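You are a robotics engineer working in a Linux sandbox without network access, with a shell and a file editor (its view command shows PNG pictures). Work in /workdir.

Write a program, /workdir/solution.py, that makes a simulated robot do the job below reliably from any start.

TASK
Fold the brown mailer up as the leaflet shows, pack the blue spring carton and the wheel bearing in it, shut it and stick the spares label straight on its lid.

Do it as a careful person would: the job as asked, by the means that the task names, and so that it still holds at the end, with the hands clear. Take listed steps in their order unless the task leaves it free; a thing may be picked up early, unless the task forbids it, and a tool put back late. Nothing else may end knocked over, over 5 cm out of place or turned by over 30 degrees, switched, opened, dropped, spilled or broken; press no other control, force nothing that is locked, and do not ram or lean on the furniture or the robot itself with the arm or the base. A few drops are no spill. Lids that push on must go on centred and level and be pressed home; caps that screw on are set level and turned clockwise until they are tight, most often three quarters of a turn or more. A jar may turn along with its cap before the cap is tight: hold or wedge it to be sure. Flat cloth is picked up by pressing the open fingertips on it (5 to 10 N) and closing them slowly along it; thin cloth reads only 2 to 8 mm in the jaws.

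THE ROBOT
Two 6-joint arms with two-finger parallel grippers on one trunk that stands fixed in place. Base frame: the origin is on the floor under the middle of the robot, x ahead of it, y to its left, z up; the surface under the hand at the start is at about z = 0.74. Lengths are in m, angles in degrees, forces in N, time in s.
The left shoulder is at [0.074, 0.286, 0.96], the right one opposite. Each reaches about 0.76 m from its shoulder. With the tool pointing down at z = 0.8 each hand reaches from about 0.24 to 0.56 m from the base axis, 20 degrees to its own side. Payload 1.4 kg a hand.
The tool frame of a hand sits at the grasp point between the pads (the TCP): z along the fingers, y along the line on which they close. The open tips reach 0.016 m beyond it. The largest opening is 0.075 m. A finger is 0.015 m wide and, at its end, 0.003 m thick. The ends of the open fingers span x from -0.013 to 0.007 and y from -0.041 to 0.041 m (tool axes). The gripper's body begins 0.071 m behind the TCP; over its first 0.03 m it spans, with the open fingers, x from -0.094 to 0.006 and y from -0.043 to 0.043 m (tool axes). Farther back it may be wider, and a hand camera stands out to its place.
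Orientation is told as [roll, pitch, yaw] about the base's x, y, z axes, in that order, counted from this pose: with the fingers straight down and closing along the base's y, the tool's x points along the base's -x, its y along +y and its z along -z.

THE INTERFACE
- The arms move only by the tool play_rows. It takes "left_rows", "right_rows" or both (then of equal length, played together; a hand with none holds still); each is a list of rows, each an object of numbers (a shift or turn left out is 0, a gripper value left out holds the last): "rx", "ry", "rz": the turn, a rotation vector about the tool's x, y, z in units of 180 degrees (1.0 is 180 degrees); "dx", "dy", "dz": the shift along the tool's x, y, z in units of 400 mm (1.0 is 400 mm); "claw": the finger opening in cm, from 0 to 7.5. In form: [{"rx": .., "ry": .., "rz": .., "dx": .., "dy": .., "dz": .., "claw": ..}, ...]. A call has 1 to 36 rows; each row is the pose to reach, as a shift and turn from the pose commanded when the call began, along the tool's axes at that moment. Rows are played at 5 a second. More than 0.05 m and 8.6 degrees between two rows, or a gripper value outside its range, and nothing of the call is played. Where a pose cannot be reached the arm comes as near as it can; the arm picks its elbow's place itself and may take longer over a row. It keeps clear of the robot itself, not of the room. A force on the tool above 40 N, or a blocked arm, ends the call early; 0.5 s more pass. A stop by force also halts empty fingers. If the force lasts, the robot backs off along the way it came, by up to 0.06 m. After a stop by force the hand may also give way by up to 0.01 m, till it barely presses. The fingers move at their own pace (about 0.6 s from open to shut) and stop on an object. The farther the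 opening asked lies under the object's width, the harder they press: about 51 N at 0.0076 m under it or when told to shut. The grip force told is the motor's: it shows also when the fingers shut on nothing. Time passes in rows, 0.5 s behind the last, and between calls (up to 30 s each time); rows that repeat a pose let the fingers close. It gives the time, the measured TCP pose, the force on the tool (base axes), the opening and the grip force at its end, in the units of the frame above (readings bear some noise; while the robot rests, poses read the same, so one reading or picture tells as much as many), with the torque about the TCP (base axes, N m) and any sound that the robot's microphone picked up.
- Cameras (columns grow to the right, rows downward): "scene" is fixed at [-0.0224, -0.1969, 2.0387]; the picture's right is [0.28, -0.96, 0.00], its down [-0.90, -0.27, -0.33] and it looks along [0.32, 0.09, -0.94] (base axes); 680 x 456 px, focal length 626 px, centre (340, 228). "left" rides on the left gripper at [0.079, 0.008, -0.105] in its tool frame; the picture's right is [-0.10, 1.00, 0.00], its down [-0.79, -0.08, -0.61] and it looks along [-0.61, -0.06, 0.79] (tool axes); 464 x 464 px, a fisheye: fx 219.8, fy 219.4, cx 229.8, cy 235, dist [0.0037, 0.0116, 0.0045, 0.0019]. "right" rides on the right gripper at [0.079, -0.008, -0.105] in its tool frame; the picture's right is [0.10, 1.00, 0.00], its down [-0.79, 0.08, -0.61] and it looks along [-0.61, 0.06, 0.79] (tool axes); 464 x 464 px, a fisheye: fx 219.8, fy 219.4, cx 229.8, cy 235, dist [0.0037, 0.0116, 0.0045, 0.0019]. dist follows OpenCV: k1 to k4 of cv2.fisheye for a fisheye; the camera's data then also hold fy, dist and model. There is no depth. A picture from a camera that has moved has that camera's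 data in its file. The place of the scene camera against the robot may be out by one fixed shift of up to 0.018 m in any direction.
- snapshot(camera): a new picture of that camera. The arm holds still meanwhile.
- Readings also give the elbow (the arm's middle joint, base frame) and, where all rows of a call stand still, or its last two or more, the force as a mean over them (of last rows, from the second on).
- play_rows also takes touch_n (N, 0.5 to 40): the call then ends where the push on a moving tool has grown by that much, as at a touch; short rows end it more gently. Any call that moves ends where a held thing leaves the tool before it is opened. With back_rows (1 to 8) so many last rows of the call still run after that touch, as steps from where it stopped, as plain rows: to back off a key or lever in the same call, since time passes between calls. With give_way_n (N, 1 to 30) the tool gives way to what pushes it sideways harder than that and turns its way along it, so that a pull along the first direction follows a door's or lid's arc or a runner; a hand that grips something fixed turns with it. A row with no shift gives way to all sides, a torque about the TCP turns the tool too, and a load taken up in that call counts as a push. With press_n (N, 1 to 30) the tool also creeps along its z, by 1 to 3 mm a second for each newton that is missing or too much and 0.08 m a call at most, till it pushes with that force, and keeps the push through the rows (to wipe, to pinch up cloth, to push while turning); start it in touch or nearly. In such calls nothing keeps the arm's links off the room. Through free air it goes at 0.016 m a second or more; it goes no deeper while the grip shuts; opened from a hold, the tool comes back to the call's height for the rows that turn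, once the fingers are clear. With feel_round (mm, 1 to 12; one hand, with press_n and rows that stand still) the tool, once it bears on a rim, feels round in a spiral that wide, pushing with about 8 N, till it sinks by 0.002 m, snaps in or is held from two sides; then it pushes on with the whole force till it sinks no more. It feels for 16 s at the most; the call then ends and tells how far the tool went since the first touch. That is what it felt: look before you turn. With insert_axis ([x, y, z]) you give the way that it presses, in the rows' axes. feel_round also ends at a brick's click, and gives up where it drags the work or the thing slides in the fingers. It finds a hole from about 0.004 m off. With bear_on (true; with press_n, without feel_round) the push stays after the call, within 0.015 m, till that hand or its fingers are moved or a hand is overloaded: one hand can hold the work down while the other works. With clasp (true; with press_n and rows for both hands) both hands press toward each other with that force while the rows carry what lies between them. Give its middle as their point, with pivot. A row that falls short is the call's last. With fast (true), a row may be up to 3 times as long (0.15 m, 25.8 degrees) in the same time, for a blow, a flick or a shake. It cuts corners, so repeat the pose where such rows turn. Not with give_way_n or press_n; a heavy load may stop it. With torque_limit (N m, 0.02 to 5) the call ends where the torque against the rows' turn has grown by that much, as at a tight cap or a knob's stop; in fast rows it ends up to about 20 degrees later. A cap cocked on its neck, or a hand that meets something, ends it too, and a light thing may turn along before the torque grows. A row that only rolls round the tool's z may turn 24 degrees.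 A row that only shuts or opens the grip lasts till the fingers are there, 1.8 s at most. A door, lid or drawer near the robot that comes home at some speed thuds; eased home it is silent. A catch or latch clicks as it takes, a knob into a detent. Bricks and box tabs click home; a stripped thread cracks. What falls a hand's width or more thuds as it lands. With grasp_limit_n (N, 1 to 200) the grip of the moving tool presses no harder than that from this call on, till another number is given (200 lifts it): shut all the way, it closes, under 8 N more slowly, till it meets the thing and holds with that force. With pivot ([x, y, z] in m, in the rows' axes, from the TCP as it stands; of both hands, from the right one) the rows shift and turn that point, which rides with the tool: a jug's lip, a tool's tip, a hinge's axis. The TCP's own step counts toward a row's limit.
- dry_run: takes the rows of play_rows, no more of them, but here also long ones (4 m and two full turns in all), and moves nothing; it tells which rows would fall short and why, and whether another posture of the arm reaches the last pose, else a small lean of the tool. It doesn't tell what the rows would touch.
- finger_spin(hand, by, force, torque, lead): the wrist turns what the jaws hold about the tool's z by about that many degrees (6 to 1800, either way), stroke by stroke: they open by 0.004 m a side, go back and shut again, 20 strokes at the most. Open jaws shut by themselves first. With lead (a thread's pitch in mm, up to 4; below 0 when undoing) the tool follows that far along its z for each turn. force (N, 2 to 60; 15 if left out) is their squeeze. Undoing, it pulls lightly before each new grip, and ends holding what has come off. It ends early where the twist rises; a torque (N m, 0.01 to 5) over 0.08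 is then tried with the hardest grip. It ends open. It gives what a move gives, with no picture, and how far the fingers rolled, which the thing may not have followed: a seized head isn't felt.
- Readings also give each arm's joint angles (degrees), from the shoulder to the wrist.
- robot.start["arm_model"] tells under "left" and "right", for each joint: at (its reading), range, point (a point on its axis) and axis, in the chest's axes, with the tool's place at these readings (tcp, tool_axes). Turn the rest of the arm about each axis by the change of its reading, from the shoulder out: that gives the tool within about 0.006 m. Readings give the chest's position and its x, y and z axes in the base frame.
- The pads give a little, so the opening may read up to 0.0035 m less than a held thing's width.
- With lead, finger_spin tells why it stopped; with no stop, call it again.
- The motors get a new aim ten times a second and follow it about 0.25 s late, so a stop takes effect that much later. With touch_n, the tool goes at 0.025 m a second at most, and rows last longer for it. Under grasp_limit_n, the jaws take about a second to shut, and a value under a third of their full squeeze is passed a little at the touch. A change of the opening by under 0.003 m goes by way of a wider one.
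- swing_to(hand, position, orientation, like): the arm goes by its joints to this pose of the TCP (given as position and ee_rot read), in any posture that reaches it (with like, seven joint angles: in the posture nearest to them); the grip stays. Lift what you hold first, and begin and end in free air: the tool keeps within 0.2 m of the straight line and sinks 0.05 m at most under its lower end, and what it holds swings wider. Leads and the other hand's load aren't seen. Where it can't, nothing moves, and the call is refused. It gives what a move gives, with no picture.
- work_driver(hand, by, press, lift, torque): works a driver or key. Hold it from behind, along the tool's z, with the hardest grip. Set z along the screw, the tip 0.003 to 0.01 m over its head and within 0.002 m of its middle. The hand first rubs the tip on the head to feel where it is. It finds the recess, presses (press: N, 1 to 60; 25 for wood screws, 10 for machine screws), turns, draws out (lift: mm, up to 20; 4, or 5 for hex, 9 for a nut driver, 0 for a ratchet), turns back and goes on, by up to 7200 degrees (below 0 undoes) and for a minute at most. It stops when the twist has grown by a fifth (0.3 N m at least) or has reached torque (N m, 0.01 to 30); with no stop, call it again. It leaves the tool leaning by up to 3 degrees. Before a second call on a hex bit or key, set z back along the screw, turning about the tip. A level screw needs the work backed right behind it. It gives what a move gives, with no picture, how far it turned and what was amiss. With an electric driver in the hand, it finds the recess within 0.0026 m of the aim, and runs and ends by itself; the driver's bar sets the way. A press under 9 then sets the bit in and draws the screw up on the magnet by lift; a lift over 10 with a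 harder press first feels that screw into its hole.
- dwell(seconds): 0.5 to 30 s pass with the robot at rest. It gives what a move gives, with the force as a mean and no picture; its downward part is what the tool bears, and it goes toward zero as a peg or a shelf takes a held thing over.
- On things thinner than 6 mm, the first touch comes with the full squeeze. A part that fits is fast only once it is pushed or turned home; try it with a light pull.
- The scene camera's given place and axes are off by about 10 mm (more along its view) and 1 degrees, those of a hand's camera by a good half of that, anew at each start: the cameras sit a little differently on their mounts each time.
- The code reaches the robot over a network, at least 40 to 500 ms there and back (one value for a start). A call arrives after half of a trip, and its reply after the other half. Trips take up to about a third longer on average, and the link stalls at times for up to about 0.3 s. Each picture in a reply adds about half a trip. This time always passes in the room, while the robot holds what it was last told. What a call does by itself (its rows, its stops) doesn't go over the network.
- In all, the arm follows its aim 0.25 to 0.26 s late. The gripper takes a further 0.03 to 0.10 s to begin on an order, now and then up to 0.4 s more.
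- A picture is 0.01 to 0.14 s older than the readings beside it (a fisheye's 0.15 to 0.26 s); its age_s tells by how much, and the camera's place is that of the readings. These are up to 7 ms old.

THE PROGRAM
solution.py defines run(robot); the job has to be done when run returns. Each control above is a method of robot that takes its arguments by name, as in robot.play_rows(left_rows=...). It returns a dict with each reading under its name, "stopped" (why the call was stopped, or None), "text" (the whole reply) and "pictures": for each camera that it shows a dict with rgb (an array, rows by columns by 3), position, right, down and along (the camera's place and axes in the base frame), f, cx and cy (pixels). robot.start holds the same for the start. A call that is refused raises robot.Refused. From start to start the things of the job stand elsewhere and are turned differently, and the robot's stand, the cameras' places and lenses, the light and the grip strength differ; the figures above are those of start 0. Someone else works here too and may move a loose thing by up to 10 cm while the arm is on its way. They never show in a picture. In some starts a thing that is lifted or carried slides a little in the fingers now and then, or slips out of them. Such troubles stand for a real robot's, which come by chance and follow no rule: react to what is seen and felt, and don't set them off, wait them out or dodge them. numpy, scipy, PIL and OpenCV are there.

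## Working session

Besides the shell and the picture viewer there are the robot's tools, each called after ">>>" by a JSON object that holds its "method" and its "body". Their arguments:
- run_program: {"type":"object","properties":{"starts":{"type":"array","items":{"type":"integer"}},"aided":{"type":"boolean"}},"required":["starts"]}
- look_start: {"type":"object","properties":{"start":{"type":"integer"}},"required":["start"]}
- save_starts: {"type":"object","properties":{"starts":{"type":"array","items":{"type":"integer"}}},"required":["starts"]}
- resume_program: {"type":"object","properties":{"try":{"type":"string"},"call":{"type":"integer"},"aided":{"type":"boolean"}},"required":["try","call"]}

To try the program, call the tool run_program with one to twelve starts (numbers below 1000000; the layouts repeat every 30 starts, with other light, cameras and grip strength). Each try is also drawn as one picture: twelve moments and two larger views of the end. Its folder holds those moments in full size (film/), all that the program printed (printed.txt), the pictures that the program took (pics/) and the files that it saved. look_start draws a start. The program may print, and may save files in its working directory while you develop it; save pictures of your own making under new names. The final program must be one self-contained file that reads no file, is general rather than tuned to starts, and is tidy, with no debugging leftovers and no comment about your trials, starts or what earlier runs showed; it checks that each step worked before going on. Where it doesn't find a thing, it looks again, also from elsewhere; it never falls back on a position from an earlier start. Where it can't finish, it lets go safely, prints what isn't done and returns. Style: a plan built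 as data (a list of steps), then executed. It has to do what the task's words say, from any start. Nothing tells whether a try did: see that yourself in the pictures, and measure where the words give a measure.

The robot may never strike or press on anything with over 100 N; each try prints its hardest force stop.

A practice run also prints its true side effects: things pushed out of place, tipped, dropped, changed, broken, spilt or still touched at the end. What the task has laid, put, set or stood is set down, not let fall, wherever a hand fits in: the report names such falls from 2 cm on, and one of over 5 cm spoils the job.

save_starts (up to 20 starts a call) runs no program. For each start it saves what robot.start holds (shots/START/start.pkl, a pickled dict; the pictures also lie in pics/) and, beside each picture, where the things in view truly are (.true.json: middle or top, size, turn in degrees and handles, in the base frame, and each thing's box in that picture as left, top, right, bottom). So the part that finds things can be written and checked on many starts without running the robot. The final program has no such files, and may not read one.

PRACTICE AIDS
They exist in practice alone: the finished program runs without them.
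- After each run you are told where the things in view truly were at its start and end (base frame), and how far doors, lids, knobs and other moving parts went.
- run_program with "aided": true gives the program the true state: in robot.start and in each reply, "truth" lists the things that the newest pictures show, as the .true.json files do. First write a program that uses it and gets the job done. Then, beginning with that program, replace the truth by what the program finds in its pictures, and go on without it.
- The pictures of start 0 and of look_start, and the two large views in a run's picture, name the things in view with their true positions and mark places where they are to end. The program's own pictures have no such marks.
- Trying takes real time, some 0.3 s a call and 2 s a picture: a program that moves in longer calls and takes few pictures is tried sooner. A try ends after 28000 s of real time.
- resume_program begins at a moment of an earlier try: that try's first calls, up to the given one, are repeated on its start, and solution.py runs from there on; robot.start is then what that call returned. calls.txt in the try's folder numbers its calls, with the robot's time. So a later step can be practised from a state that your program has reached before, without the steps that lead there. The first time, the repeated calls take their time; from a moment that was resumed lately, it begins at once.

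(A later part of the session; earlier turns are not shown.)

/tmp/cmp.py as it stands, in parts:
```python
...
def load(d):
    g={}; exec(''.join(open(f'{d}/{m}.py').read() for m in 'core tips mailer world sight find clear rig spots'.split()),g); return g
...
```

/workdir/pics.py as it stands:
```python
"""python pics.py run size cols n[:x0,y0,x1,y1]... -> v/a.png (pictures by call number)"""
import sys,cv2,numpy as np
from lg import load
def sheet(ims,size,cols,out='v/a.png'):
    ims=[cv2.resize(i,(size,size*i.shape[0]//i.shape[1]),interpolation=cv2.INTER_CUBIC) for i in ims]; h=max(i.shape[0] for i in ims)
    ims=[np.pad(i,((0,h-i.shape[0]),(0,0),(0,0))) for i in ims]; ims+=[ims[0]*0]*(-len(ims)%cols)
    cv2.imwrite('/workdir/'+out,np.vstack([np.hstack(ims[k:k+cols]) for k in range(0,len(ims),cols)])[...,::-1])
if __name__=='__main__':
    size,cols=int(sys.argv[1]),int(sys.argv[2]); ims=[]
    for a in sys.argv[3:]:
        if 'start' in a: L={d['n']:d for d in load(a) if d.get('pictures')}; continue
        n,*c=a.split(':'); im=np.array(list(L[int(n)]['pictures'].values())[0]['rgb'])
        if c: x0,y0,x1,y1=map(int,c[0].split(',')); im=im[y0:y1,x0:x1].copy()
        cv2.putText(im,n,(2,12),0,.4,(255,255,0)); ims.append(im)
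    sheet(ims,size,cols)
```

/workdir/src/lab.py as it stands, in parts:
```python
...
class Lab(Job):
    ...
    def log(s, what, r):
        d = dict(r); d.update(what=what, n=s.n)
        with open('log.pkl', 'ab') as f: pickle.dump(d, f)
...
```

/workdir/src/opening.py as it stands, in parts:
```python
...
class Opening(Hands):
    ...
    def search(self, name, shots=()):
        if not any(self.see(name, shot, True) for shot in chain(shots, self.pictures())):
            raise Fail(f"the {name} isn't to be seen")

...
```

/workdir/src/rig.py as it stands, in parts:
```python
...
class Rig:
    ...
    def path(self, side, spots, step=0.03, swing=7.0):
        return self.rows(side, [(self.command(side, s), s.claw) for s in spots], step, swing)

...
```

View /workdir/v/a.png

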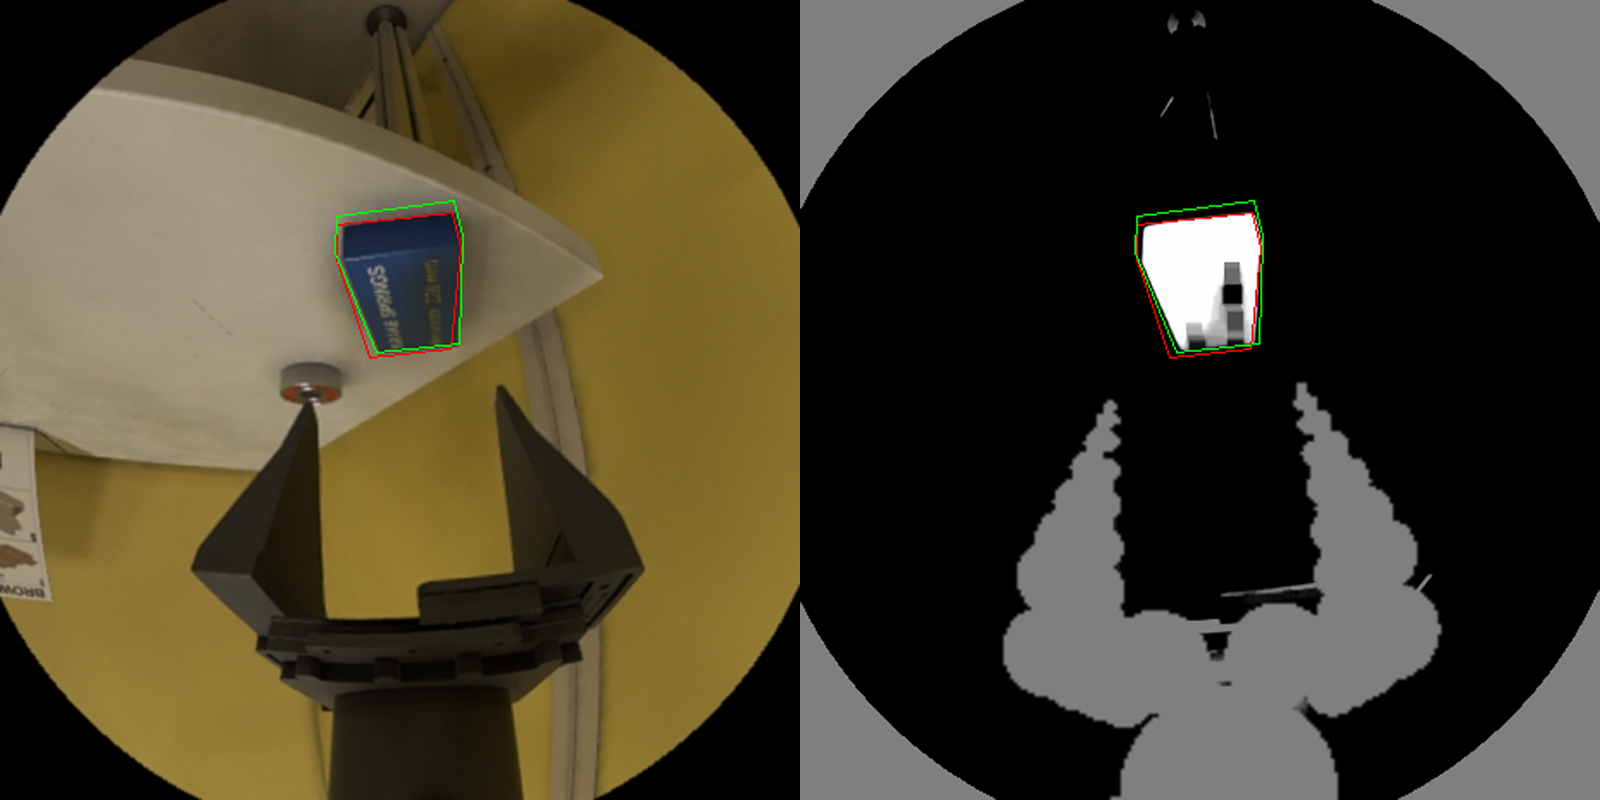

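```bash
cd /workdir && python - <<'E'
import pickle,glob,numpy as np,os,re
seen=set()
for d in sorted(glob.glob('runs/*')):
    k=int(re.search(r'start(\d+)',d).group(1))
    if k<30 or k in seen or not os.path.exists(d+'/log.pkl'): continue
    s=pickle.load(open(d+'/log.pkl','rb'))
    if 'scene' not in s.get('pictures',{}): continue
    seen.add(k); p=s['pictures']['scene']
    print(d,np.round(p['position'],2),np.round(p['along'],2),round(p['f']),p['rgb'].shape[:2])
E
du -sh shots runs; df -h . | tail -1
```

```text
runs/005_start37 [ 0.08 -0.13  1.69] [ 0.38  0.04 -0.92] 540 (456, 680)
runs/005_start67 [ 0.24 -0.19  1.76] [ 0.15  0.17 -0.97] 484 (456, 680)
runs/005_start97 [ 0.05 -0.16  2.05] [ 0.31  0.06 -0.95] 626 (456, 680)
runs/006_start107 [ 0.24 -0.06  1.81] [ 0.13  0.   -0.99] 522 (456, 680)
runs/006_start47 [ 0.06 -0.92  1.68] [ 0.27  0.71 -0.65] 626 (456, 680)
runs/006_start77 [0.17 0.52 1.65] [ 0.18 -0.5  -0.85] 516 (456, 680)
runs/010_start33 [ 0.21 -0.23  1.76] [ 0.1   0.21 -0.97] 497 (456, 680)
runs/010_start63 [ 0.23 -0.14  1.79] [ 0.05  0.13 -0.99] 463 (456, 680)
runs/012_start35 [0.06 0.08 2.06] [ 0.29  0.01 -0.96] 626 (456, 680)
runs/024_start125 [ 0.13 -0.57  1.35] [ 0.38  0.69 -0.62] 626 (456, 680)
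runs/024_start155 [0.13 0.13 2.07] [ 0.24 -0.03 -0.97] 626 (456, 680)
runs/024_start65 [0.17 0.21 1.71] [ 0.25 -0.16 -0.96] 494 (456, 680)
runs/024_start95 [ 0.13 -0.13  2.06] [ 0.21  0.22 -0.95] 626 (456, 680)
runs/064_start32 [ 0.29 -0.79  1.43] [ 0.23  0.74 -0.63] 600 (456, 680)
runs/064_start34 [0.25 0.29 1.81] [ 0.19 -0.23 -0.96] 460 (456, 680)
runs/064_start38 [0.25 0.11 1.76] [ 0.27 -0.12 -0.96] 532 (456, 680)
runs/064_start42 [0.22 0.38 1.71] [ 0.26 -0.33 -0.91] 414 (456, 680)
runs/064_start44 [0.15 0.26 1.79] [ 0.08 -0.22 -0.97] 342 (456, 680)
runs/064_start46 [ 0.1  -0.16  2.09] [ 0.23  0.09 -0.97] 626 (456, 680)
runs/064_start48 [0.36 0.18 1.79] [ 0.02 -0.05 -1.  ] 393 (456, 680)
92M	shots
7.6G	runs
/dev/vda        252G  9.9G   72G  13% /
```

>>> {"method": "save_starts", "body": {"starts": [200,201,202,203,204,205,206,207,208,209,210,211,212,213,214,215,216,217,218,219]}}

```text
shots/200: start.pkl, pics/000_scene.true.json, pics/000_right.true.json, pics/000_left.true.json
shots/201: start.pkl, pics/000_scene.true.json, pics/000_right.true.json, pics/000_left.true.json
shots/202: start.pkl, pics/000_scene.true.json, pics/000_right.true.json, pics/000_left.true.json
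shots/203: start.pkl, pics/000_scene.true.json, pics/000_right.true.json, pics/000_left.true.json
shots/204: start.pkl, pics/000_scene.true.json, pics/000_right.true.json, pics/000_left.true.json
shots/205: start.pkl, pics/000_scene.true.json, pics/000_right.true.json, pics/000_left.true.json
shots/206: start.pkl, pics/000_scene.true.json, pics/000_right.true.json, pics/000_left.true.json
shots/207: start.pkl, pics/000_scene.true.json, pics/000_right.true.json, pics/000_left.true.json
shots/208: start.pkl, pics/000_scene.true.json, pics/000_right.true.json, pics/000_left.true.json
shots/209: start.pkl, pics/000_scene.true.json, pics/000_right.true.json, pics/000_left.true.json
shots/210: start.pkl, pics/000_scene.true.json, pics/000_right.true.json, pics/000_left.true.json
shots/211: start.pkl, pics/000_scene.true.json, pics/000_right.true.json, pics/000_left.true.json
shots/212: start.pkl, pics/000_scene.true.json, pics/000_right.true.json, pics/000_left.true.json
shots/213: start.pkl, pics/000_scene.true.json, pics/000_right.true.json, pics/000_left.true.json
shots/214: start.pkl, pics/000_scene.true.json, pics/000_right.true.json, pics/000_left.true.json
shots/215: start.pkl, pics/000_scene.true.json, pics/000_right.true.json, pics/000_left.true.json
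shots/216: start.pkl, pics/000_scene.true.json, pics/000_right.true.json, pics/000_left.true.json
shots/217: start.pkl, pics/000_scene.true.json, pics/000_right.true.json, pics/000_left.true.json
shots/218: start.pkl, pics/000_scene.true.json, pics/000_right.true.json, pics/000_left.true.json
shots/219: start.pkl, pics/000_scene.true.json, pics/000_right.true.json, pics/000_left.true.json
```

>>> {"method": "save_starts", "body": {"starts": [220,221,222,223,224,225,226,227,228,229,230,231,232,233,234,235,236,237,238,239]}}

```text
shots/220: start.pkl, pics/000_scene.true.json, pics/000_right.true.json, pics/000_left.true.json
shots/221: start.pkl, pics/000_scene.true.json, pics/000_right.true.json, pics/000_left.true.json
shots/222: start.pkl, pics/000_scene.true.json, pics/000_right.true.json, pics/000_left.true.json
shots/223: start.pkl, pics/000_scene.true.json, pics/000_right.true.json, pics/000_left.true.json
shots/224: start.pkl, pics/000_scene.true.json, pics/000_right.true.json, pics/000_left.true.json
shots/225: start.pkl, pics/000_scene.true.json, pics/000_right.true.json, pics/000_left.true.json
shots/226: start.pkl, pics/000_scene.true.json, pics/000_right.true.json, pics/000_left.true.json
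shots/227: start.pkl, pics/000_scene.true.json, pics/000_right.true.json, pics/000_left.true.json
shots/228: start.pkl, pics/000_scene.true.json, pics/000_right.true.json, pics/000_left.true.json
shots/229: start.pkl, pics/000_scene.true.json, pics/000_right.true.json, pics/000_left.true.json
shots/230: start.pkl, pics/000_scene.true.json, pics/000_right.true.json, pics/000_left.true.json
shots/231: start.pkl, pics/000_scene.true.json, pics/000_right.true.json, pics/000_left.true.json
shots/232: start.pkl, pics/000_scene.true.json, pics/000_right.true.json, pics/000_left.true.json
shots/233: start.pkl, pics/000_scene.true.json, pics/000_right.true.json, pics/000_left.true.json
shots/234: start.pkl, pics/000_scene.true.json, pics/000_right.true.json, pics/000_left.true.json
shots/235: start.pkl, pics/000_scene.true.json, pics/000_right.true.json, pics/000_left.true.json
shots/236: start.pkl, pics/000_scene.true.json, pics/000_right.true.json, pics/000_left.true.json
shots/237: start.pkl, pics/000_scene.true.json, pics/000_right.true.json, pics/000_left.true.json
shots/238: start.pkl, pics/000_scene.true.json, pics/000_right.true.json, pics/000_left.true.json
shots/239: start.pkl, pics/000_scene.true.json, pics/000_right.true.json, pics/000_left.true.json
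```

>>> {"method": "save_starts", "body": {"starts": [240,241,242,243,244,245,246,247,248,249,250,251,252,253,254,255,256,257,258,259]}}

```text
shots/240: start.pkl, pics/000_scene.true.json, pics/000_right.true.json, pics/000_left.true.json
shots/241: start.pkl, pics/000_scene.true.json, pics/000_right.true.json, pics/000_left.true.json
shots/242: start.pkl, pics/000_scene.true.json, pics/000_right.true.json, pics/000_left.true.json
shots/243: start.pkl, pics/000_scene.true.json, pics/000_right.true.json, pics/000_left.true.json
shots/244: start.pkl, pics/000_scene.true.json, pics/000_right.true.json, pics/000_left.true.json
shots/245: start.pkl, pics/000_scene.true.json, pics/000_right.true.json, pics/000_left.true.json
shots/246: start.pkl, pics/000_scene.true.json, pics/000_right.true.json, pics/000_left.true.json
shots/247: start.pkl, pics/000_scene.true.json, pics/000_right.true.json, pics/000_left.true.json
shots/248: start.pkl, pics/000_scene.true.json, pics/000_right.true.json, pics/000_left.true.json
shots/249: start.pkl, pics/000_scene.true.json, pics/000_right.true.json, pics/000_left.true.json
shots/250: start.pkl, pics/000_scene.true.json, pics/000_right.true.json, pics/000_left.true.json
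shots/251: start.pkl, pics/000_scene.true.json, pics/000_right.true.json, pics/000_left.true.json
shots/252: start.pkl, pics/000_scene.true.json, pics/000_right.true.json, pics/000_left.true.json
shots/253: start.pkl, pics/000_scene.true.json, pics/000_right.true.json, pics/000_left.true.json
shots/254: start.pkl, pics/000_scene.true.json, pics/000_right.true.json, pics/000_left.true.json
shots/255: start.pkl, pics/000_scene.true.json, pics/000_right.true.json, pics/000_left.true.json
shots/256: start.pkl, pics/000_scene.true.json, pics/000_right.true.json, pics/000_left.true.json
shots/257: start.pkl, pics/000_scene.true.json, pics/000_right.true.json, pics/000_left.true.json
shots/258: start.pkl, pics/000_scene.true.json, pics/000_right.true.json, pics/000_left.true.json
shots/259: start.pkl, pics/000_scene.true.json, pics/000_right.true.json, pics/000_left.true.json
```

>>> {"method": "save_starts", "body": {"starts": [260,261,262,263,264,265,266,267,268,269,270,271,272,273,274,275,276,277,278,279]}}

```text
shots/260: start.pkl, pics/000_scene.true.json, pics/000_right.true.json, pics/000_left.true.json
shots/261: start.pkl, pics/000_scene.true.json, pics/000_right.true.json, pics/000_left.true.json
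shots/262: start.pkl, pics/000_scene.true.json, pics/000_right.true.json, pics/000_left.true.json
shots/263: start.pkl, pics/000_scene.true.json, pics/000_right.true.json, pics/000_left.true.json
shots/264: start.pkl, pics/000_scene.true.json, pics/000_right.true.json, pics/000_left.true.json
shots/265: start.pkl, pics/000_scene.true.json, pics/000_right.true.json, pics/000_left.true.json
shots/266: start.pkl, pics/000_scene.true.json, pics/000_right.true.json, pics/000_left.true.json
shots/267: start.pkl, pics/000_scene.true.json, pics/000_right.true.json, pics/000_left.true.json
shots/268: start.pkl, pics/000_scene.true.json, pics/000_right.true.json, pics/000_left.true.json
shots/269: start.pkl, pics/000_scene.true.json, pics/000_right.true.json, pics/000_left.true.json
shots/270: start.pkl, pics/000_scene.true.json, pics/000_right.true.json, pics/000_left.true.json
shots/271: start.pkl, pics/000_scene.true.json, pics/000_right.true.json, pics/000_left.true.json
shots/272: start.pkl, pics/000_scene.true.json, pics/000_right.true.json, pics/000_left.true.json
shots/273: start.pkl, pics/000_scene.true.json, pics/000_right.true.json, pics/000_left.true.json
shots/274: start.pkl, pics/000_scene.true.json, pics/000_right.true.json, pics/000_left.true.json
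shots/275: start.pkl, pics/000_scene.true.json, pics/000_right.true.json, pics/000_left.true.json
shots/276: start.pkl, pics/000_scene.true.json, pics/000_right.true.json, pics/000_left.true.json
shots/277: start.pkl, pics/000_scene.true.json, pics/000_right.true.json, pics/000_left.true.json
shots/278: start.pkl, pics/000_scene.true.json, pics/000_right.true.json, pics/000_left.true.json
shots/279: start.pkl, pics/000_scene.true.json, pics/000_right.true.json, pics/000_left.true.json
```

```bash
cd /workdir && python - <<'E'
import pickle,glob,numpy as np,os
n=0
for d in sorted(glob.glob('shots/*'),key=lambda s:int(os.path.basename(s))):
    k=int(os.path.basename(d))
    if k<200: continue
    s=pickle.load(open(d+'/start.pkl','rb')); p=s['pictures']['scene']; n+=1
    if p['along'][2]>-0.87: print(k,k%30,np.round(p['position'],2),np.round(p['along'],2),round(p['f']),p['rgb'].shape[:2])
print(n)
E
```

```text
205 25 [0.2  0.48 1.64] [ 0.15 -0.54 -0.83] 437 (456, 680)
214 4 [ 0.11 -0.64  1.44] [ 0.37  0.64 -0.67] 486 (456, 680)
219 9 [-0.04 -1.08  1.53] [ 0.27  0.78 -0.56] 626 (456, 680)
224 14 [-0.19 -1.09  2.02] [ 0.32  0.66 -0.68] 626 (456, 680)
229 19 [-0.17 -1.11  2.03] [ 0.37  0.63 -0.68] 626 (456, 680)
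244 4 [ 0.18 -0.72  1.39] [ 0.26  0.74 -0.62] 495 (456, 680)
262 22 [ 0.12 -0.62  1.16] [ 0.38  0.84 -0.39] 626 (456, 680)
80
```

```bash
cd /workdir && python - <<'E'
import pickle,numpy as np,cv2
from pics import sheet
ims=[]
for k in (205,214,219,224,229,244,262):
    s=pickle.load(open('shots/%d/start.pkl'%k,'rb')); im=np.array(s['pictures']['scene']['rgb']); cv2.putText(im,str(k),(5,25),0,.8,(255,255,0),2); ims.append(im)
for r in ('006_start47','024_start125'):
    s=pickle.load(open('runs/%s/log.pkl'%r,'rb')); im=np.array(s['pictures']['scene']['rgb']); cv2.putText(im,r,(5,25),0,.8,(255,255,0),2); ims.append(im)
sheet(ims,600,3)
E
grep -n '"scene"' src/job.py src/push.py src/spots.py src/world.py; cat src/job.py
```

```text
src/job.py:82:        self.inspect("scene", "front wall")
src/job.py:138:        self.inspect("scene", "back wall")
src/world.py:10:PART = {"left": np.arange(0, 30), "right": np.arange(30, 60), "scene": np.arange(60, 66),
src/world.py:111:        if shot.camera == "scene":
src/world.py:112:            return shot.given @ nudge(x[PART["scene"]])


# ----------------------------------------------------------- folding the tray

SIDE_PLACES = {"right": [(x, y, yaw) for y in (0.16, 0.18, 0.13, 0.2) for x in (0.42, 0.4, 0.44) for yaw in (-90, -84, -97)],
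               "left": [(x, y, yaw) for y in (0.04, 0.07, 0.01, 0.1) for x in (0.42, 0.44, 0.4) for yaw in (-88, -82, -95)]}
HOLDS = {"right": Stance("left", "tuck flap", -1, 30, 35, 45), "left": Stance("right", "right outer wall", -1, -38, -20)}
FRONT_HOLDS = [Stance("left", "front wall", -1, pitch, along) for along in (-55, -35) for pitch in (-35, -25, -45)]
PRISING_TILTS = (-4.3, -5.8, -3.0, -7.0)
TILT_SPINS = (0, 14, 26)
BACK_WAYS = [(Stance("left", "tuck flap", 1, pitch, along), slant) for along in (-30, -15, 0) for pitch in (-38, -33)
             for slant in ((0, -32, 40), (10, -36, 40))]
TILT, HAND_OVER, WALL_BEND, EAR_BEND = 48.0, 95.0, 148.0, 167.0


def arc_lag(wall):
    return float(np.interp(wall, (0, 40, HAND_OVER, WALL_BEND), (LOWEST, 20, 4, 0)))


class Tray(Opening):
    """Standing the four walls up and locking them."""

    def stands(self, name, least):
        return self.world.fold(name) >= least

    def pick_up(self, name, *sides):
        """Raise a flat flap far enough for the fingers to take it."""
        stance = need(self.pick_up_way(self.world.box(), name, sides), f"no hand can get at the {name}")
        self.park(other(stance.side))
        tilts = cycle(PRISING_TILTS)
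        tilt = next(tilts)
        for attempt in range(6):
            if self.stands(name, 7.5):
                self.scoop(stance)
            elif not self.prise(stance, tilt, min(17 + 2 * attempt, 22)):
                tilt = next(tilts)
            self.inspect(stance.side, name)
            if self.stands(name, RAISED):
                return

    def drag(self):
        """Draw the blank to its station by the tuck flap."""
        stance, path = need(self.drag_way(self.world.box(), self.station), "the tuck flap is out of reach")
        self.park("right")
        site, _ = self.grasp(stance)
        there = Site(self.station, stance)
        self.move("left", [Site(raised(p, 3), stance).on(50) for p in (site.box, *path)] + [there.on(80), there.on(45)], 0.015, 5)
        self.world.put_box(*self.station[:2, 3], heading(self.station), 0.008, 3)
        self.release(there, 45)
        self.expect({stance.name: 38}, 4)
        self.find_mailer("left")

    def front_way(self, box, least=0.002):
        def judge(stance, least):
            return self.margin(stance.side, Site(box, stance).bend_path(LOWEST, WALL_BEND), None, least)

        return self.choose(self.stances("front wall", (-25, -15, -32), (0, 30, -30)), judge, 0.018, least)

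    def front_margin(self, box, least):
        """The room for what is left to do on the front wall, with the mailer at this place."""
        room = (1.0, "")
        if not self.stands("front wall", 82):
            self.front_way(box, least)
            room = self.chosen
        if not self.stands("front wall", RAISED):
            self.pick_up_way(box, "front wall", SIDES, 0.015, least)
            room = min(room, self.chosen)
        return room

    def raise_front(self):
        """Bend the front wall far over and wait, so that it springs back to upright."""
        stance = need(self.front_way(self.world.box()), "no hand can get at the front wall")
        self.park(other(stance.side))
        site, angle = self.grasp(stance)
        self.bend(site, angle, WALL_BEND)
        self.dwell(30)
        self.bend(site, WALL_BEND, UPRIGHT, 1)
        self.release(site, UPRIGHT)
        self.expect({"front wall": UPRIGHT, "left front ear": -8, "right front ear": -8}, 4)
        self.world.loosen_box(0.004, 1.5)
        self.park(stance.side)
        self.inspect("scene", "front wall")

    def back_way(self, box, least=0.002):
        return self.choose(BACK_WAYS, lambda way, least: self.back_margin(box, *way, least), 0.015, least), self.chosen

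    def back_margin(self, box, stance, slant, least):
        """The room for swinging the back wall up, with the mailer at this place."""
        state = {"front wall": UPRIGHT}
        swing = [Site(box, stance).on(LOWEST, 74)] + [handle(box, stance, a, lag=arc_lag(a)) for a in steps(0, WALL_BEND, 37)]
        finger = assuming([floor_finger(box, *slant, 3, 9), floor_finger(box, *slant, 75)],
                          {**state, "back wall": HAND_OVER - 5, "lid": 7, "tuck flap": 5})
        return self.worst(least, lambda: self.margin("left", assuming(swing, state), None, least), lambda: self.margin(
            "right", finger, self.balls_at("left", handle(box, stance, HAND_OVER, lag=arc_lag(HAND_OVER))), least))

    def raise_back(self):
        """Swing the lid over by its tuck flap, while the other hand keeps the floor down at first."""
        def arc(wall, along=0.0, across=0.0):
            cos, sin = cos_sin(wall)
            return handle(self.held_box, stance, wall, (along * cos - across * sin, along * sin + across * cos), arc_lag(wall))

        def finger(height, press=0.0):
            return floor_finger(self.world.box(), *slant, height, press)

        stance, slant = need(self.back_way(self.world.box())[0], "there is no room to raise the back wall")
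        self.park("right")
        if self.stands("back wall", 12):
            self.seize(stance, LOWEST)
        else:
            self.bend(*self.grasp(stance), LOWEST, 1)
        first = max(self.world.fold("back wall"), 0)
        self.go("right", finger(75))
        self.look("right")
        self.move("right", [finger(16)], 0.015)
        self.look("right")
        self.move("right", [finger(3), finger(3, 9)], 0.005, 2.5)
        self.move("left", [arc(a, 1.5, 1.5) for a in steps(first, HAND_OVER - 8, 6)] + [arc(HAND_OVER, -7, 1.8)], 0.015, rest=2)
        self.check_hold()
        self.expect({"back wall": HAND_OVER - 5, "lid": 7, "tuck flap": 5}, 4)
        self.move("right", [finger(3), finger(16), finger(75)], 0.02, rest=0)
        self.park("right")
        self.move("left", [arc(a, np.interp(a, (100, WALL_BEND), (-6, -1.5)), 1.4) for a in steps(HAND_OVER + 4, WALL_BEND, 6)], 0.015)
        self.check_hold()
        self.dwell(30)
        self.leave_back_wall()

    def leave_back_wall(self):
        """Let the back wall come upright, bend the tuck flap to where it is handy, and let go."""
        box, stance = self.held_box, self.holder
        self.move("left", [handle(box, stance, a, (0, -1.5), np.interp(a, (86, WALL_BEND), (20, 0))) for a in steps(WALL_BEND, 86, 6)], 0.02)
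        self.move("left", [handle(box, stance, 86, (0, -7), lag) for lag in (20, 35, 50, 68)], 0.012, rest=4)
        self.move("left", [handle(box, stance, 85, (0, -7), 42), handle(box, stance, 85, lag=42)], 0.015)
        self.move("left", [self.shifted("left", 0, 0, 36), self.shifted("left", 0, 45)], 0.012)
        self.holder = None
        self.expect({"back wall": 81, "lid": 2, "tuck flap": 33, "left back ear": -1, "right back ear": -1}, 5)
        self.world.loosen_box(0.005, 2)
        self.park("left")
        self.inspect("scene", "back wall")

    def side_margin(self, side, box, least):
        """The room for the work on one side, with the mailer at this place."""
        stance, ears = HOLDS[side], {f"{side} front ear": 88, f"{side} back ear": 88}
        state = {"back wall": UPRIGHT, "lid": 0, "tuck flap": 45}
        mate = self.balls_at(stance.side, holding(box, stance))
        return self.worst(
            least, lambda: self.fits([box]), lambda: self.margin(stance.side, [holding(box, stance, 6)], None, least),
            lambda: max(self.tilt_margin(side, box, spin, least) for spin in TILT_SPINS),
            lambda: self.margin(side, self.sweep_path(box, f"{side} back ear", STICKS["back ear"][0], EAR_BEND, state), mate, least),
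            lambda: self.margin(side, self.sweep_path(box, f"{side} front ear", STICKS["front ear"][0], EAR_BEND, state), None, least),
            lambda: self.margin(side, assuming(Roll(box, side).outline(), {**state, **ears}), mate, least))

    def tilt_margin(self, side, box, spin, least):
        box = box @ frame(turn(UP, -SIGN[side] * spin))
        spots = assuming([holding(tipped(box, side, TILT), HOLDS[side])], {f"{side} outer wall": TILT})
        return min(self.fits([box]), self.margin(HOLDS[side].side, spots, None, least))

    def front_hold(self, goal):
        """How the left hand can take the front wall, slide the mailer to the goal and hold it there."""
        def judge(stance, least):
            spots = [Site(box, stance).on(UPRIGHT, 74, claw=SCOOP_GAP), holding(box, stance, 6), holding(blend(box, goal, 0.5), stance)]
            return self.margin("left", spots + [holding(goal, stance, 9)], None, least)

        box = self.world.box()
        return need(self.choose(FRONT_HOLDS, judge, 0.008, -0.004), "the left hand can't get at the front wall")

    def present(self, side):
        """Slide the mailer to where the hands can work on one of its sides."""
        goal = need(self.choose([placed(*p) for p in SIDE_PLACES[side]], lambda box, least: self.side_margin(side, box, least), 0.0105, 0),
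                    f"there is no room to fold the {side} side")
        self.hold(self.front_hold(goal) if side == "right" else HOLDS[side])
        self.shift_box(goal)
        self.places[side] = goal

    def fold_ear(self, side, end):
        if (side, end) == ("right", "front"):
            self.hold(self.front_hold(self.world.box()))
            self.hold_down(9)
        else:
            self.hold(HOLDS[side])
        self.sweep(side, f"{side} {end} ear", STICKS[f"{end} ear"][0], EAR_BEND, 1.4)

    def crease_side(self, side):
        """Tip the mailer over onto a side flap, which then stays raised enough for a finger."""
        self.hold(HOLDS[side])
        self.park(side)
        stance, box = self.holder, self.held_box
        spin = self.choose(TILT_SPINS, lambda spin, least: self.tilt_margin(side, box, spin, least), 0.012, -1)
        turned = box @ frame(turn(UP, -SIGN[side] * spin))
        spots = [holding(box, stance), holding(turned, stance)] + [holding(tipped(turned, side, a), stance) for a in steps(0, TILT, 10)]
        for spot in spots[2:]:
            spot.force = -2.5 * UP
        self.move(stance.side, spots, 0.02, rest=6)
        self.move(stance.side, spots[::-1], 0.02, rest=0)
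        self.expect({f"{side} outer wall": settled(TILT - 5)}, 6)
        self.world.loosen_box(0.005, 2)
        self.steady()

    def roll_side(self, side):
        """Stand a side wall up, roll it over the ears and pinch it till its tabs catch in the floor."""
        self.hold(HOLDS[side])
        self.hold_down(7, 86)
        curled = self.curl(side) > 45
        roll = self.straddle_side(side) if curled else self.lift_side(side)
        self.insist(side, roll.down(1 if curled else 3), 0.01, 4, rest=1)
        for _ in range(3):
            if self.pinch_side(side, roll):
                break
        self.insist(side, roll.leaving(), 0.015, rest=0, grasp_limit_n=200)
        self.expect(dict(zip(roll.names, (*ROLLED, 90, 90))), 2)
        self.inspect(side, roll.names[0])

    def curl(self, side):
        return self.world.fold(f"{side} wall top") + self.world.fold(f"{side} inner wall")

    def is_rolled(self, side):
        return self.stands(f"{side} outer wall", 80) and self.curl(side) > 160

    def lift_side(self, side):
        """Push a straight side flap upright from below, then bend its upper half over with the upper finger."""
        name, self.clicks = f"{side} outer wall", 0
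        self.arrive(side, lambda: Roll(self.world.box(), side).under(self.world.fold(name), self.world.fold(name), 152, 0))
        roll, flap = Roll(self.world.box(), side), self.world.fold(name)
        if flap < 10:
            raise Fail(f"the {name} lies too flat")
        low = max(flap - 9, 4)
        self.move(side, [roll.under(low, flap, 142, 0), roll.under(low, flap, 118, 0), roll.under(flap + 10, flap)], 0.012)
        self.move(side, [roll.under(a, flap) for a in steps(flap + 10, 70, 12)], 0.012)
        self.move(side, roll.opening(), 0.012, rest=2)
        self.hold_down(7, 91)
        self.insist(side, roll.over(), 0.01, rest=1)
        return roll

    def straddle_side(self, side):
        """Take a side flap that has sprung open again between the open fingers, and push it upright."""
        name = f"{side} outer wall"
        self.arrive(side, lambda: Roll(self.world.box(), side).behind(self.world.fold(name), 55))
        roll = Roll(self.world.box(), side)
        self.hold_down(7, 91)
        self.insist(side, [roll.behind(a) for a in steps(self.world.fold(name), 80, 12)] + roll.over()[-1:], 0.01, rest=1)
        return roll

    def pinch_side(self, side, roll):
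        """Pinch a rolled wall flat, then push it down in a lighter grip, so that its tabs catch; tells whether it went flat."""
        rise = np.clip(PINCH_HEIGHT - 1000 * (carry(self.tool(side), (0.004, 0, TIP))[2] - TABLE), -2, 8)
        self.insist(side, roll.shutting(rise)[:-1], 0.01, grasp_limit_n=45)
        self.insist(side, roll.shutting(rise)[-1:], 0.01, rest=9)
        if not self.holds_wall(side):
            return False
        width, slack, pushes = 1000 * self.gap(side), -0.2, 0
        self.insist(side, [roll.seating(rise, None, (3, -7))], 0.006, rest=2)
        self.insist(side, [roll.seating(rise, width + 4.5, (3, -7))], rest=3, grasp_limit_n=12)
        for _ in range(7):
            if self.clicks >= 2 or pushes == 3:
                break
            self.insist(side, [roll.seating(rise, width + 4.5)], 0.01, rest=2)
            self.insist(side, [roll.seating(rise, width + slack)], rest=7)
            loose, tight = 1000 * self.gap(side) > width + 1.0, self.squeeze(side) > 18
            slack += 0.3 * (tight - loose)
            if not loose and not tight:
                pushes += 1
                self.insist(side, [roll.seating(rise, None, (1.5, -10 - 0.5 * self.squeeze(side)))], 0.005, rest=3)
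        self.insist(side, [roll.seating(rise, 17, (0, -3))], 0.01, rest=4)
        return True

    def latch_side(self, side):
        """Press on top of a rolled wall till both its tabs have clicked home; while they don't, pinch it anew."""
        for attempt in range(4):
            if attempt:
                self.inspect(side, f"{side} outer wall")
                self.roll_side(side)
            if self.clicks < 2 and self.is_rolled(side):
                self.press_wall(side)
            if self.clicks >= 2:
                self.finished.add(side)
                self.expect({**dict(zip(side_panels(side), (*ROLLED, 90, 90))), "front wall": 87}, 0.7)
                self.world.locked.update(side_panels(side), ["front wall"])
                return
        raise Fail("no click was heard")

    def press_wall(self, side):
        self.hold(HOLDS[side])
        roll = Roll(self.world.box(), side)
        if apart(self.tool(side), roll.topping(20).pose)[0] > 0.06:
            self.arrive(side, lambda: Roll(self.world.box(), side).topping(30))
            roll = Roll(self.world.box(), side)
        self.move(side, [roll.topping(20), roll.topping(12)], 0.02, rest=3)
        for press in (7, 10):
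            if self.clicks < 2:
                self.move(side, [roll.topping(0), roll.topping(0, press)], 0.005, rest=3)
        self.move(side, [roll.topping(0), roll.topping(30)], 0.015)
```

View /workdir/v/a.png

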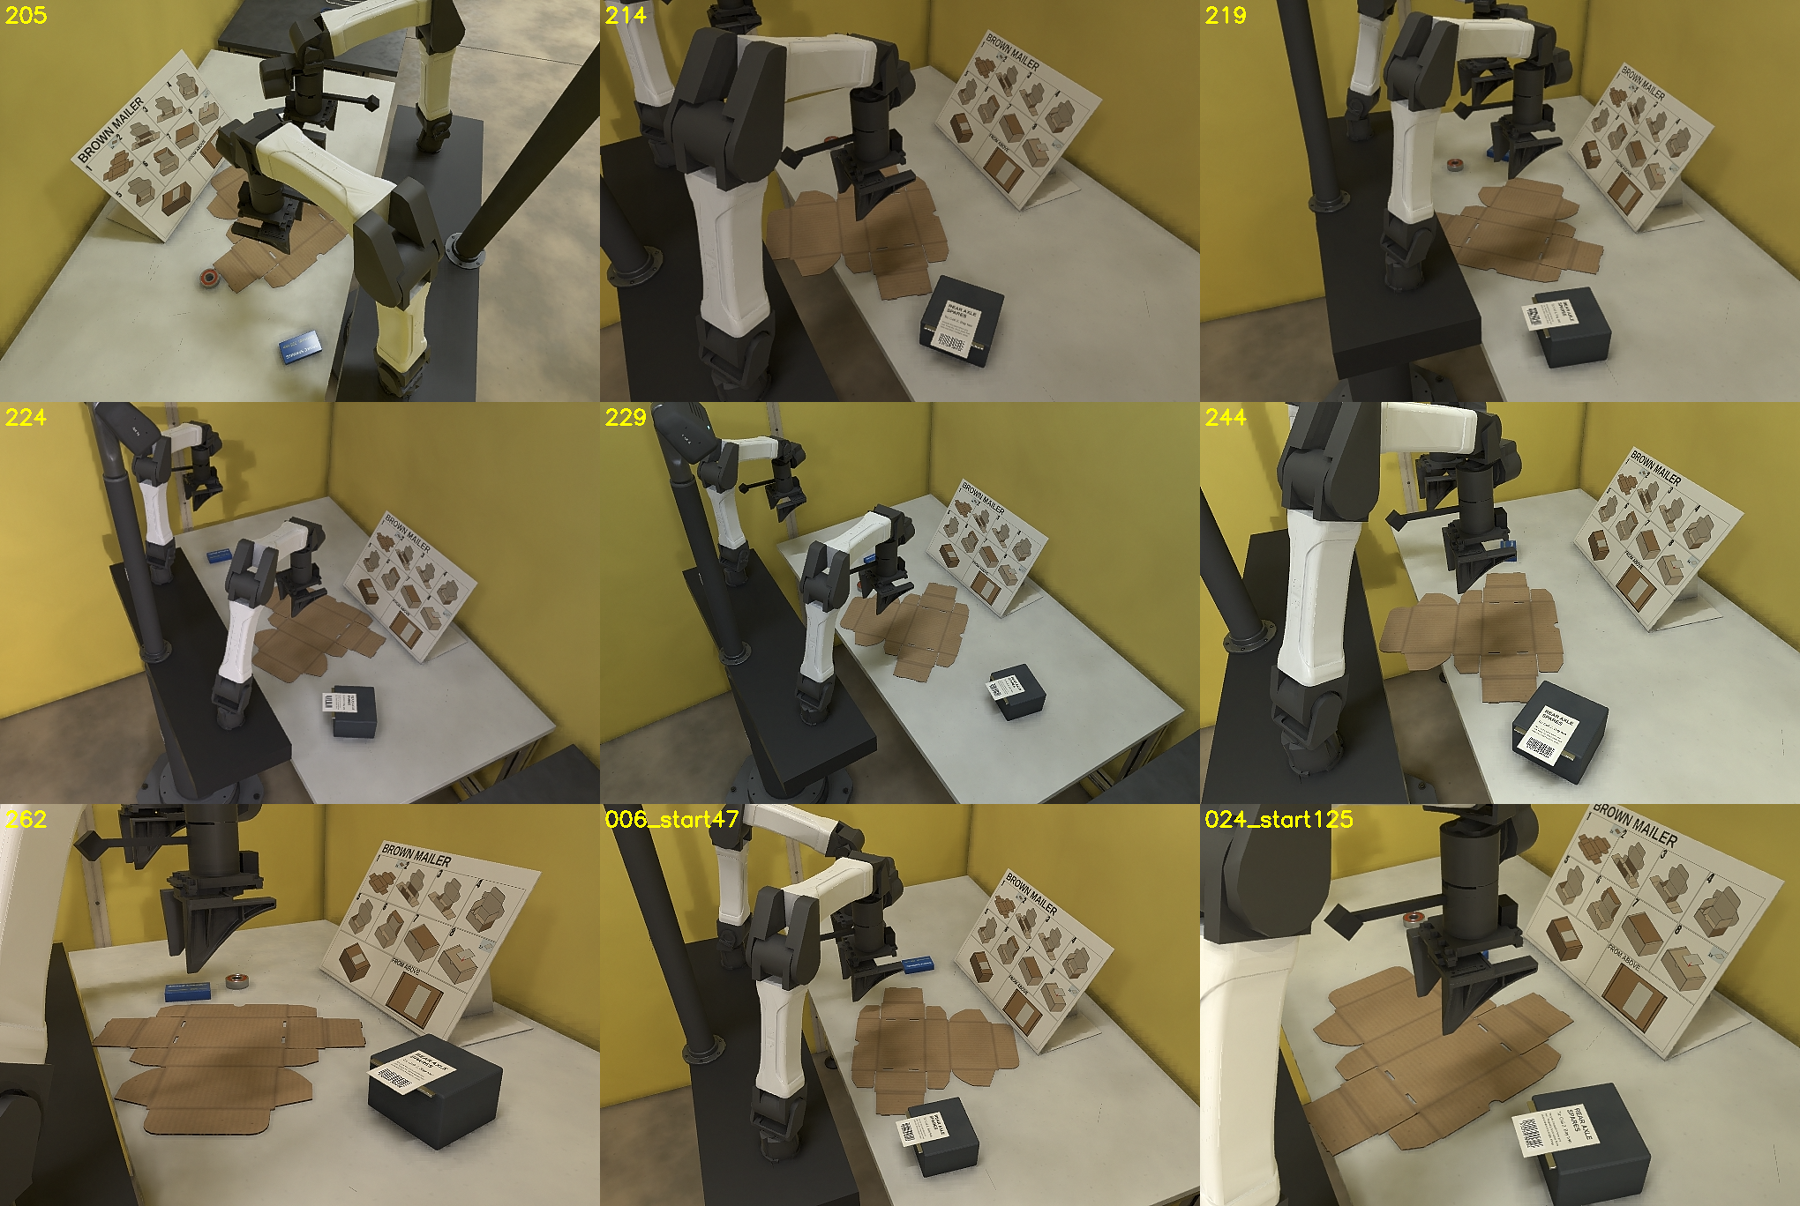

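```bash
cd /workdir && cat src/world.py | sed -n 1,165p; sed -n '/^def attitude/,/^$/p;/^def arm_balls/,/^$/p;/^def trunk_distance/,/^$/p;/^class Block/,/^$/p' src/*.py | head -70; cat src/clear.py | head -64; cat env.py
```

```text
# --------------------------------------------------- what is known, and how well

STIFFNESS = np.array([80.0, 80.0, 80.0, 10.0, 10.0, 10.0])
OFFSET, SAG, BASE, MOUNT, DRIFT = slice(0, 6), slice(6, 12), slice(12, 18), slice(18, 24), slice(24, 30)
ARM_SPREAD = np.r_[[2.0] * 6, 0.01, 0.05, 0.1, 0.3, 0.4, 0.01, [0.002] * 3, [0.004] * 3,
                   [0.004] * 3, [0.008] * 3, [0.0008] * 3, [0.004] * 3]
ARM_SAG = np.array([0.0, 0.0, 0.0, 0.4, 0.0, 0.0])
PART = {"left": np.arange(0, 30), "right": np.arange(30, 60), "scene": np.arange(60, 66),
        "box": np.arange(66, 72), "folds": np.arange(72, 72 + len(BLANK.names))}


def twist(before, after):
    """The small motion from one frame to another, as shift and turn about the origin."""
    spin = after[:3, :3] @ before[:3, :3].T - np.eye(3)
    w = np.array([spin[2, 1] - spin[1, 2], spin[0, 2] - spin[2, 0], spin[1, 0] - spin[0, 1]]) / 2
    return np.r_[after[:3, 3] - before[:3, 3] - np.cross(w, before[:3, 3]), w]


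class World:
    """One Kalman filter over the arms' errors, the cameras' places and the mailer's shape."""

    def __init__(self, start):
        self.chains = {s: Chain(start, s) for s in SIDES}
        self.mounts = {s: inverse(tool_reading(start, s)) @ View(start["pictures"][s]).pose for s in SIDES}
        self.last_seen = {s: self.chains[s].at.copy() for s in SIDES}
        spread = np.r_[ARM_SPREAD, ARM_SPREAD, [0.012] * 3, [0.02] * 3, [1e-4] * 6, [0.1] * len(BLANK.names)]
        self.x = np.zeros(len(spread))
        self.cov, self.locked = np.diag(spread ** 2), set()
        for side in SIDES:
            self.x[PART[side][SAG]] = ARM_SAG

    def box(self, x=None):
        v = (self.x if x is None else x)[PART["box"]]
        return frame(turn(UP, v[5]) @ turn((0, 1, 0), v[4]) @ turn((1, 0, 0), v[3]), v[:3] + TABLE * UP)

    def panels(self, x=None):
        return BLANK.frames(self.box(x), (self.x if x is None else x)[PART["folds"]])

    def supposing(self, box, folds):
        angles = [folds.get(name, angle) for name, angle in zip(BLANK.names, self.x[PART["folds"]])]
        return BLANK.frames(self.box() if box is None else box, angles)

    def fold(self, name):
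        return self.x[PART["folds"][BLANK.index[name]]]

    def forget(self, entries, values, spreads):
        self.x[entries] = values
        self.cov[entries, :] = self.cov[:, entries] = 0.0
        self.cov[entries, entries] = np.square(spreads)

    def put_box(self, x, y, yaw, shift=0.005, spin=2.0):
        self.forget(PART["box"], (x, y, 0, 0, 0, yaw), (shift, shift, 0.0007, 0.3, 0.3, spin))

    def loosen_box(self, shift, spin):
        """Allow for the mailer having slid by about so much."""
        entries = PART["box"][[0, 1, 5]]
        self.cov[entries, entries] += np.square((shift, shift, spin))

    def loosen_folds(self, bend):
        """Allow for the lid and the raised panels having bent by about so much, unless they are locked."""
        entries = PART["folds"][[name == "lid" or abs(self.fold(name)) > 3 and name not in self.locked for name in BLANK.names]]
        self.cov[entries, entries] += bend ** 2

    def loosened(self, shift, spin, bend, side=None):
        """A twin that is less sure of the mailer, and of one arm's place in its present posture."""
        twin = copy(self)
        twin.cov = self.cov.copy()
        twin.loosen_box(shift, spin)
        twin.loosen_folds(bend)
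        if side in SIDES:
            twin.cov[PART[side][DRIFT], PART[side][DRIFT]] += np.square(4 * ARM_SPREAD[DRIFT])
        return twin

    def moved(self, box):
        """The state with the mailer at another place."""
        x = self.x.copy()
        x[PART["box"][[0, 1, 5]]] += (*(box - self.box())[:2, 3], wrap(heading(box) - heading(self.box())))
        return x

    def put_fold(self, name, angle, spread):
        self.forget(PART["folds"][[BLANK.index[name]]], angle, spread)

    def joint_error(self, side, q, v):
        return v[OFFSET] + v[SAG] * self.chains[side].weight_torque(q)

    def nearness(self, side, q):
        return 0.9 * np.exp(-np.square(q - self.last_seen[side]).sum() / (2 * 25.0 ** 2))

    def true_tool(self, side, q, x=None, fresh=False):
        """Where the tool truly is at these joint readings."""
        v = (self.x if x is None else x)[PART[side]]
        drift = v[DRIFT] * (1.0 if fresh else self.nearness(side, q))
        return nudge(v[BASE]) @ self.chains[side].forward(q + self.joint_error(side, q, v)) @ nudge(drift)

    def readings_for(self, side, goal):
        """Joint readings at which the tool truly is at the goal."""
        chain, v = self.chains[side], self.x[PART[side]]
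        goal = inverse(nudge(v[BASE])) @ goal
        q = chain.solve(goal) - v[OFFSET]
        exact = chain.solve(goal @ inverse(nudge(v[DRIFT] * self.nearness(side, q))))
        return exact - self.joint_error(side, exact - self.joint_error(side, q, v), v)

    def mount(self, side, x):
        v = x[PART[side]][MOUNT]
        return frame(None, v[:3]) @ self.mounts[side] @ nudge(np.r_[0, 0, 0, v[3:]])

    def camera(self, shot, x=None):
        x = self.x if x is None else x
        if shot.camera == "scene":
            return shot.given @ nudge(x[PART["scene"]])
        return self.true_tool(shot.camera, shot.joints, x, True) @ self.mount(shot.camera, x)

    def arrive(self, shot):
        """Let the part of an arm's error that belongs to one posture fade with the way since."""
        if shot.camera in SIDES:
            keep, entries = self.nearness(shot.camera, shot.joints), PART[shot.camera][DRIFT]
            self.x[entries] *= keep
            self.cov[entries, :] *= keep
            self.cov[:, entries] *= keep
            self.cov[entries, entries] += (1 - keep ** 2) * ARM_SPREAD[DRIFT] ** 2
            self.last_seen[shot.camera] = shot.joints

    def twists(self, shot, x):
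        """For each panel, how it moves against the camera with each entry of the state."""
        out = np.zeros((len(BLANK.names), 6, len(x)))
        camera, box, panels = self.camera(shot, x), self.box(x), self.panels(x)
        for k in np.r_[PART[shot.camera], PART["box"]]:
            y = x.copy()
            y[k] += 1e-5
            moved = twist(box, self.box(y)) if k in PART["box"] else -twist(camera, self.camera(shot, y))
            out[:, :, k] = moved / 1e-5
        for k in range(1, len(panels)):
            axis = panels[k][:3, :3] @ BLANK.axes[k] * np.radians(1)
            out[BLANK.moved_by[:, k], :, PART["folds"][k]] = np.r_[
                np.cross(carry(panels[k], BLANK.pivots[k]), axis), axis]
        return out

    def posterior(self, jac, weights):
        return np.linalg.solve(np.eye(len(self.x)) + self.cov @ (jac.T * weights) @ jac, self.cov)

    def absorb(self, x, cov):
        self.x, self.cov = x, (cov + cov.T) / 2

    def see_fingertips(self, shot):
        """Fix a hand camera's place on its mount from the open fingertips in its picture."""
        side = shot.camera
        found, quality, corners = find_tips(shot, self.mount(side, self.x), side)
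        if quality < 0.1:
            return False

        def expected(x):
            return shot.pixels(carry(inverse(self.mount(side, x)), corners)).ravel()

        x = self.x.copy()
        for _ in range(3):
            jac = np.zeros((4, len(x)))
            for k in PART[side][MOUNT]:
                jac[:, k] = (expected(x + 1e-5 * np.eye(len(x))[k]) - expected(x)) / 1e-5
            weights = np.full(4, 0.3 ** -2)
            cov = self.posterior(jac, weights)
            x = self.x + cov @ (jac.T * weights) @ (found.ravel() - expected(x) + jac @ (x - self.x))
        self.absorb(x, cov)
        return True
def arm_balls(chain, q, tool, gap):
    """Centres of the balls that fill a hand and its forearm."""
    links = chain.links(q)
    elbow, knuckle = carry(links[2], chain.points[2]), carry(links[3], chain.points[3])
    wrist = carry(tool, chain.wrist)
    outward = np.cross(links[3][:3, :3] @ chain.axes[3] * chain.senses[3], wrist - knuckle) / chain.lengths[2]
    arm = [wrist - 0.05 * outward, (wrist + knuckle) / 2 - 0.04 * outward, *np.linspace(knuckle, elbow, 6)]
    hand = carry(tool, HAND_CENTRES + np.outer(HAND_FINGER, (0, gap / 2, 0)))
    return np.vstack([hand, arm])

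class Block:
    """A box-shaped thing in the room."""

def trunk_distance(points):
    return np.minimum(BEAM.distance(points), points[:, 0] - 0.09)

def attitude(yaw=0.0, pitch=0.0, roll=0.0):
    """Tool axes for angles counted from the fingers-down pose."""
    return turn((0, 0, 1), yaw) @ turn((0, 1, 0), pitch) @ turn((1, 0, 0), roll) @ DOWN



# ------------------------------------------------------------ room for the arms

def hand_balls():
    """Balls that fill a shut hand (x, y, z, radius), and the finger that each rides on (or 0)."""
    balls = []
    for finger in (-1, 1):
        for z in (14, 6, -4, -16, -30, -44, -57):
            radius = 1.5 + 0.125 * (16 - z)
            for x in np.linspace(6 - radius, radius - 2 - 0.77 * (16 - z), 2 if z > -10 else 3):
                balls.append((x, finger * radius, z, radius, finger))
        balls.append((-84, finger * 10, -64, 10, finger))
    balls += [(x, y, -80, 12, 0) for x in (-82, -56, -31, -6) for y in (-45, -15, 15, 45)]
    balls += [(-44, 0, -115, 31, 0), (-44, 0, -142, 31, 0), (-44, 0, -168, 38, 0)]
    balls += [(15, 0, -130, 8, 0), (40, 0, -123, 8, 0), (62, 0, -117, 8, 0), (86, 0, -112, 22, 0)]
    balls = np.array(balls, float)
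    return balls[:, :3] / 1000, balls[:, 3] / 1000, balls[:, 4]


HAND_CENTRES, HAND_RADII, HAND_FINGER = hand_balls()
ARM_RADII = np.array([0.036, 0.036, 0.042, 0.036, 0.036, 0.042, 0.048, 0.055])
RADII = np.r_[HAND_RADII, ARM_RADII]
WIDE_RADII = np.r_[HAND_RADII + 0.011, ARM_RADII + (0.011, 0.011, 0.014, 0.018, 0.02, 0.02, 0.016, 0.011)]
IS_FINGER = np.r_[HAND_FINGER != 0, np.zeros(len(ARM_RADII), bool)]


def arm_balls(chain, q, tool, gap):
    """Centres of the balls that fill a hand and its forearm."""
    links = chain.links(q)
    elbow, knuckle = carry(links[2], chain.points[2]), carry(links[3], chain.points[3])
    wrist = carry(tool, chain.wrist)
    outward = np.cross(links[3][:3, :3] @ chain.axes[3] * chain.senses[3], wrist - knuckle) / chain.lengths[2]
    arm = [wrist - 0.05 * outward, (wrist + knuckle) / 2 - 0.04 * outward, *np.linspace(knuckle, elbow, 6)]
    hand = carry(tool, HAND_CENTRES + np.outer(HAND_FINGER, (0, gap / 2, 0)))
    return np.vstack([hand, arm])


SHAPES = {**{name: (size, frame()) for name, size in ITEMS.items()},
          "feeder": (FEEDER, frame(None, FEEDER_MIDDLE)),
          "leaflet": ((0.02, 0.44, 0.3), frame(turn((0, 1, 0), LEAFLET_LEAN)) @ frame(None, (0, 0, 0.15))),
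          "wall": ((3.0, 0.4, 3.0), frame(None, (0, 0.245, 0))),
          "beam": ((0.316, 1.6, 0.085), frame())}


class Block:
    """A box-shaped thing in the room."""

    def __init__(self, name, pose):
        size, offset = SHAPES[name]
        self.name, self.pose, self.body, self.size = name, pose, pose @ offset, np.array(size)

    def distance(self, points):
        out = np.abs((points - self.body[:3, 3]) @ self.body[:3, :3]) - self.size / 2
        return np.linalg.norm(np.maximum(out, 0), axis=-1) + np.minimum(out.max(-1), 0)


BEAM = Block("beam", frame(None, (0.0, 0.0, 0.8225)))


def trunk_distance(points):
    return np.minimum(BEAM.distance(points), points[:, 0] - 0.09)
import os,sys,pickle,re,numpy as np
np.set_printoptions(suppress=True,linewidth=200,precision=4)
for n in open('/workdir/mk.sh').read().split():
    pass
MODS=re.search(r'MODS="([^"]*)"',open('/workdir/mk.sh').read()).group(1).split()
for m in MODS: exec(compile(open('/workdir/src/%s.py'%m).read(),m,'exec'))
from lg import load
def world_at(log,n):
    r=[r for r in log if r['n']<=n]
    w=World(log[0]); w.x=r[-1]['x'].copy(); w.last_seen=r[-1]['last_seen']
    c=[a['cov'] for a in r if a.get('cov') is not None]
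    if c: w.cov=c[-1].astype(float)
    return w
```

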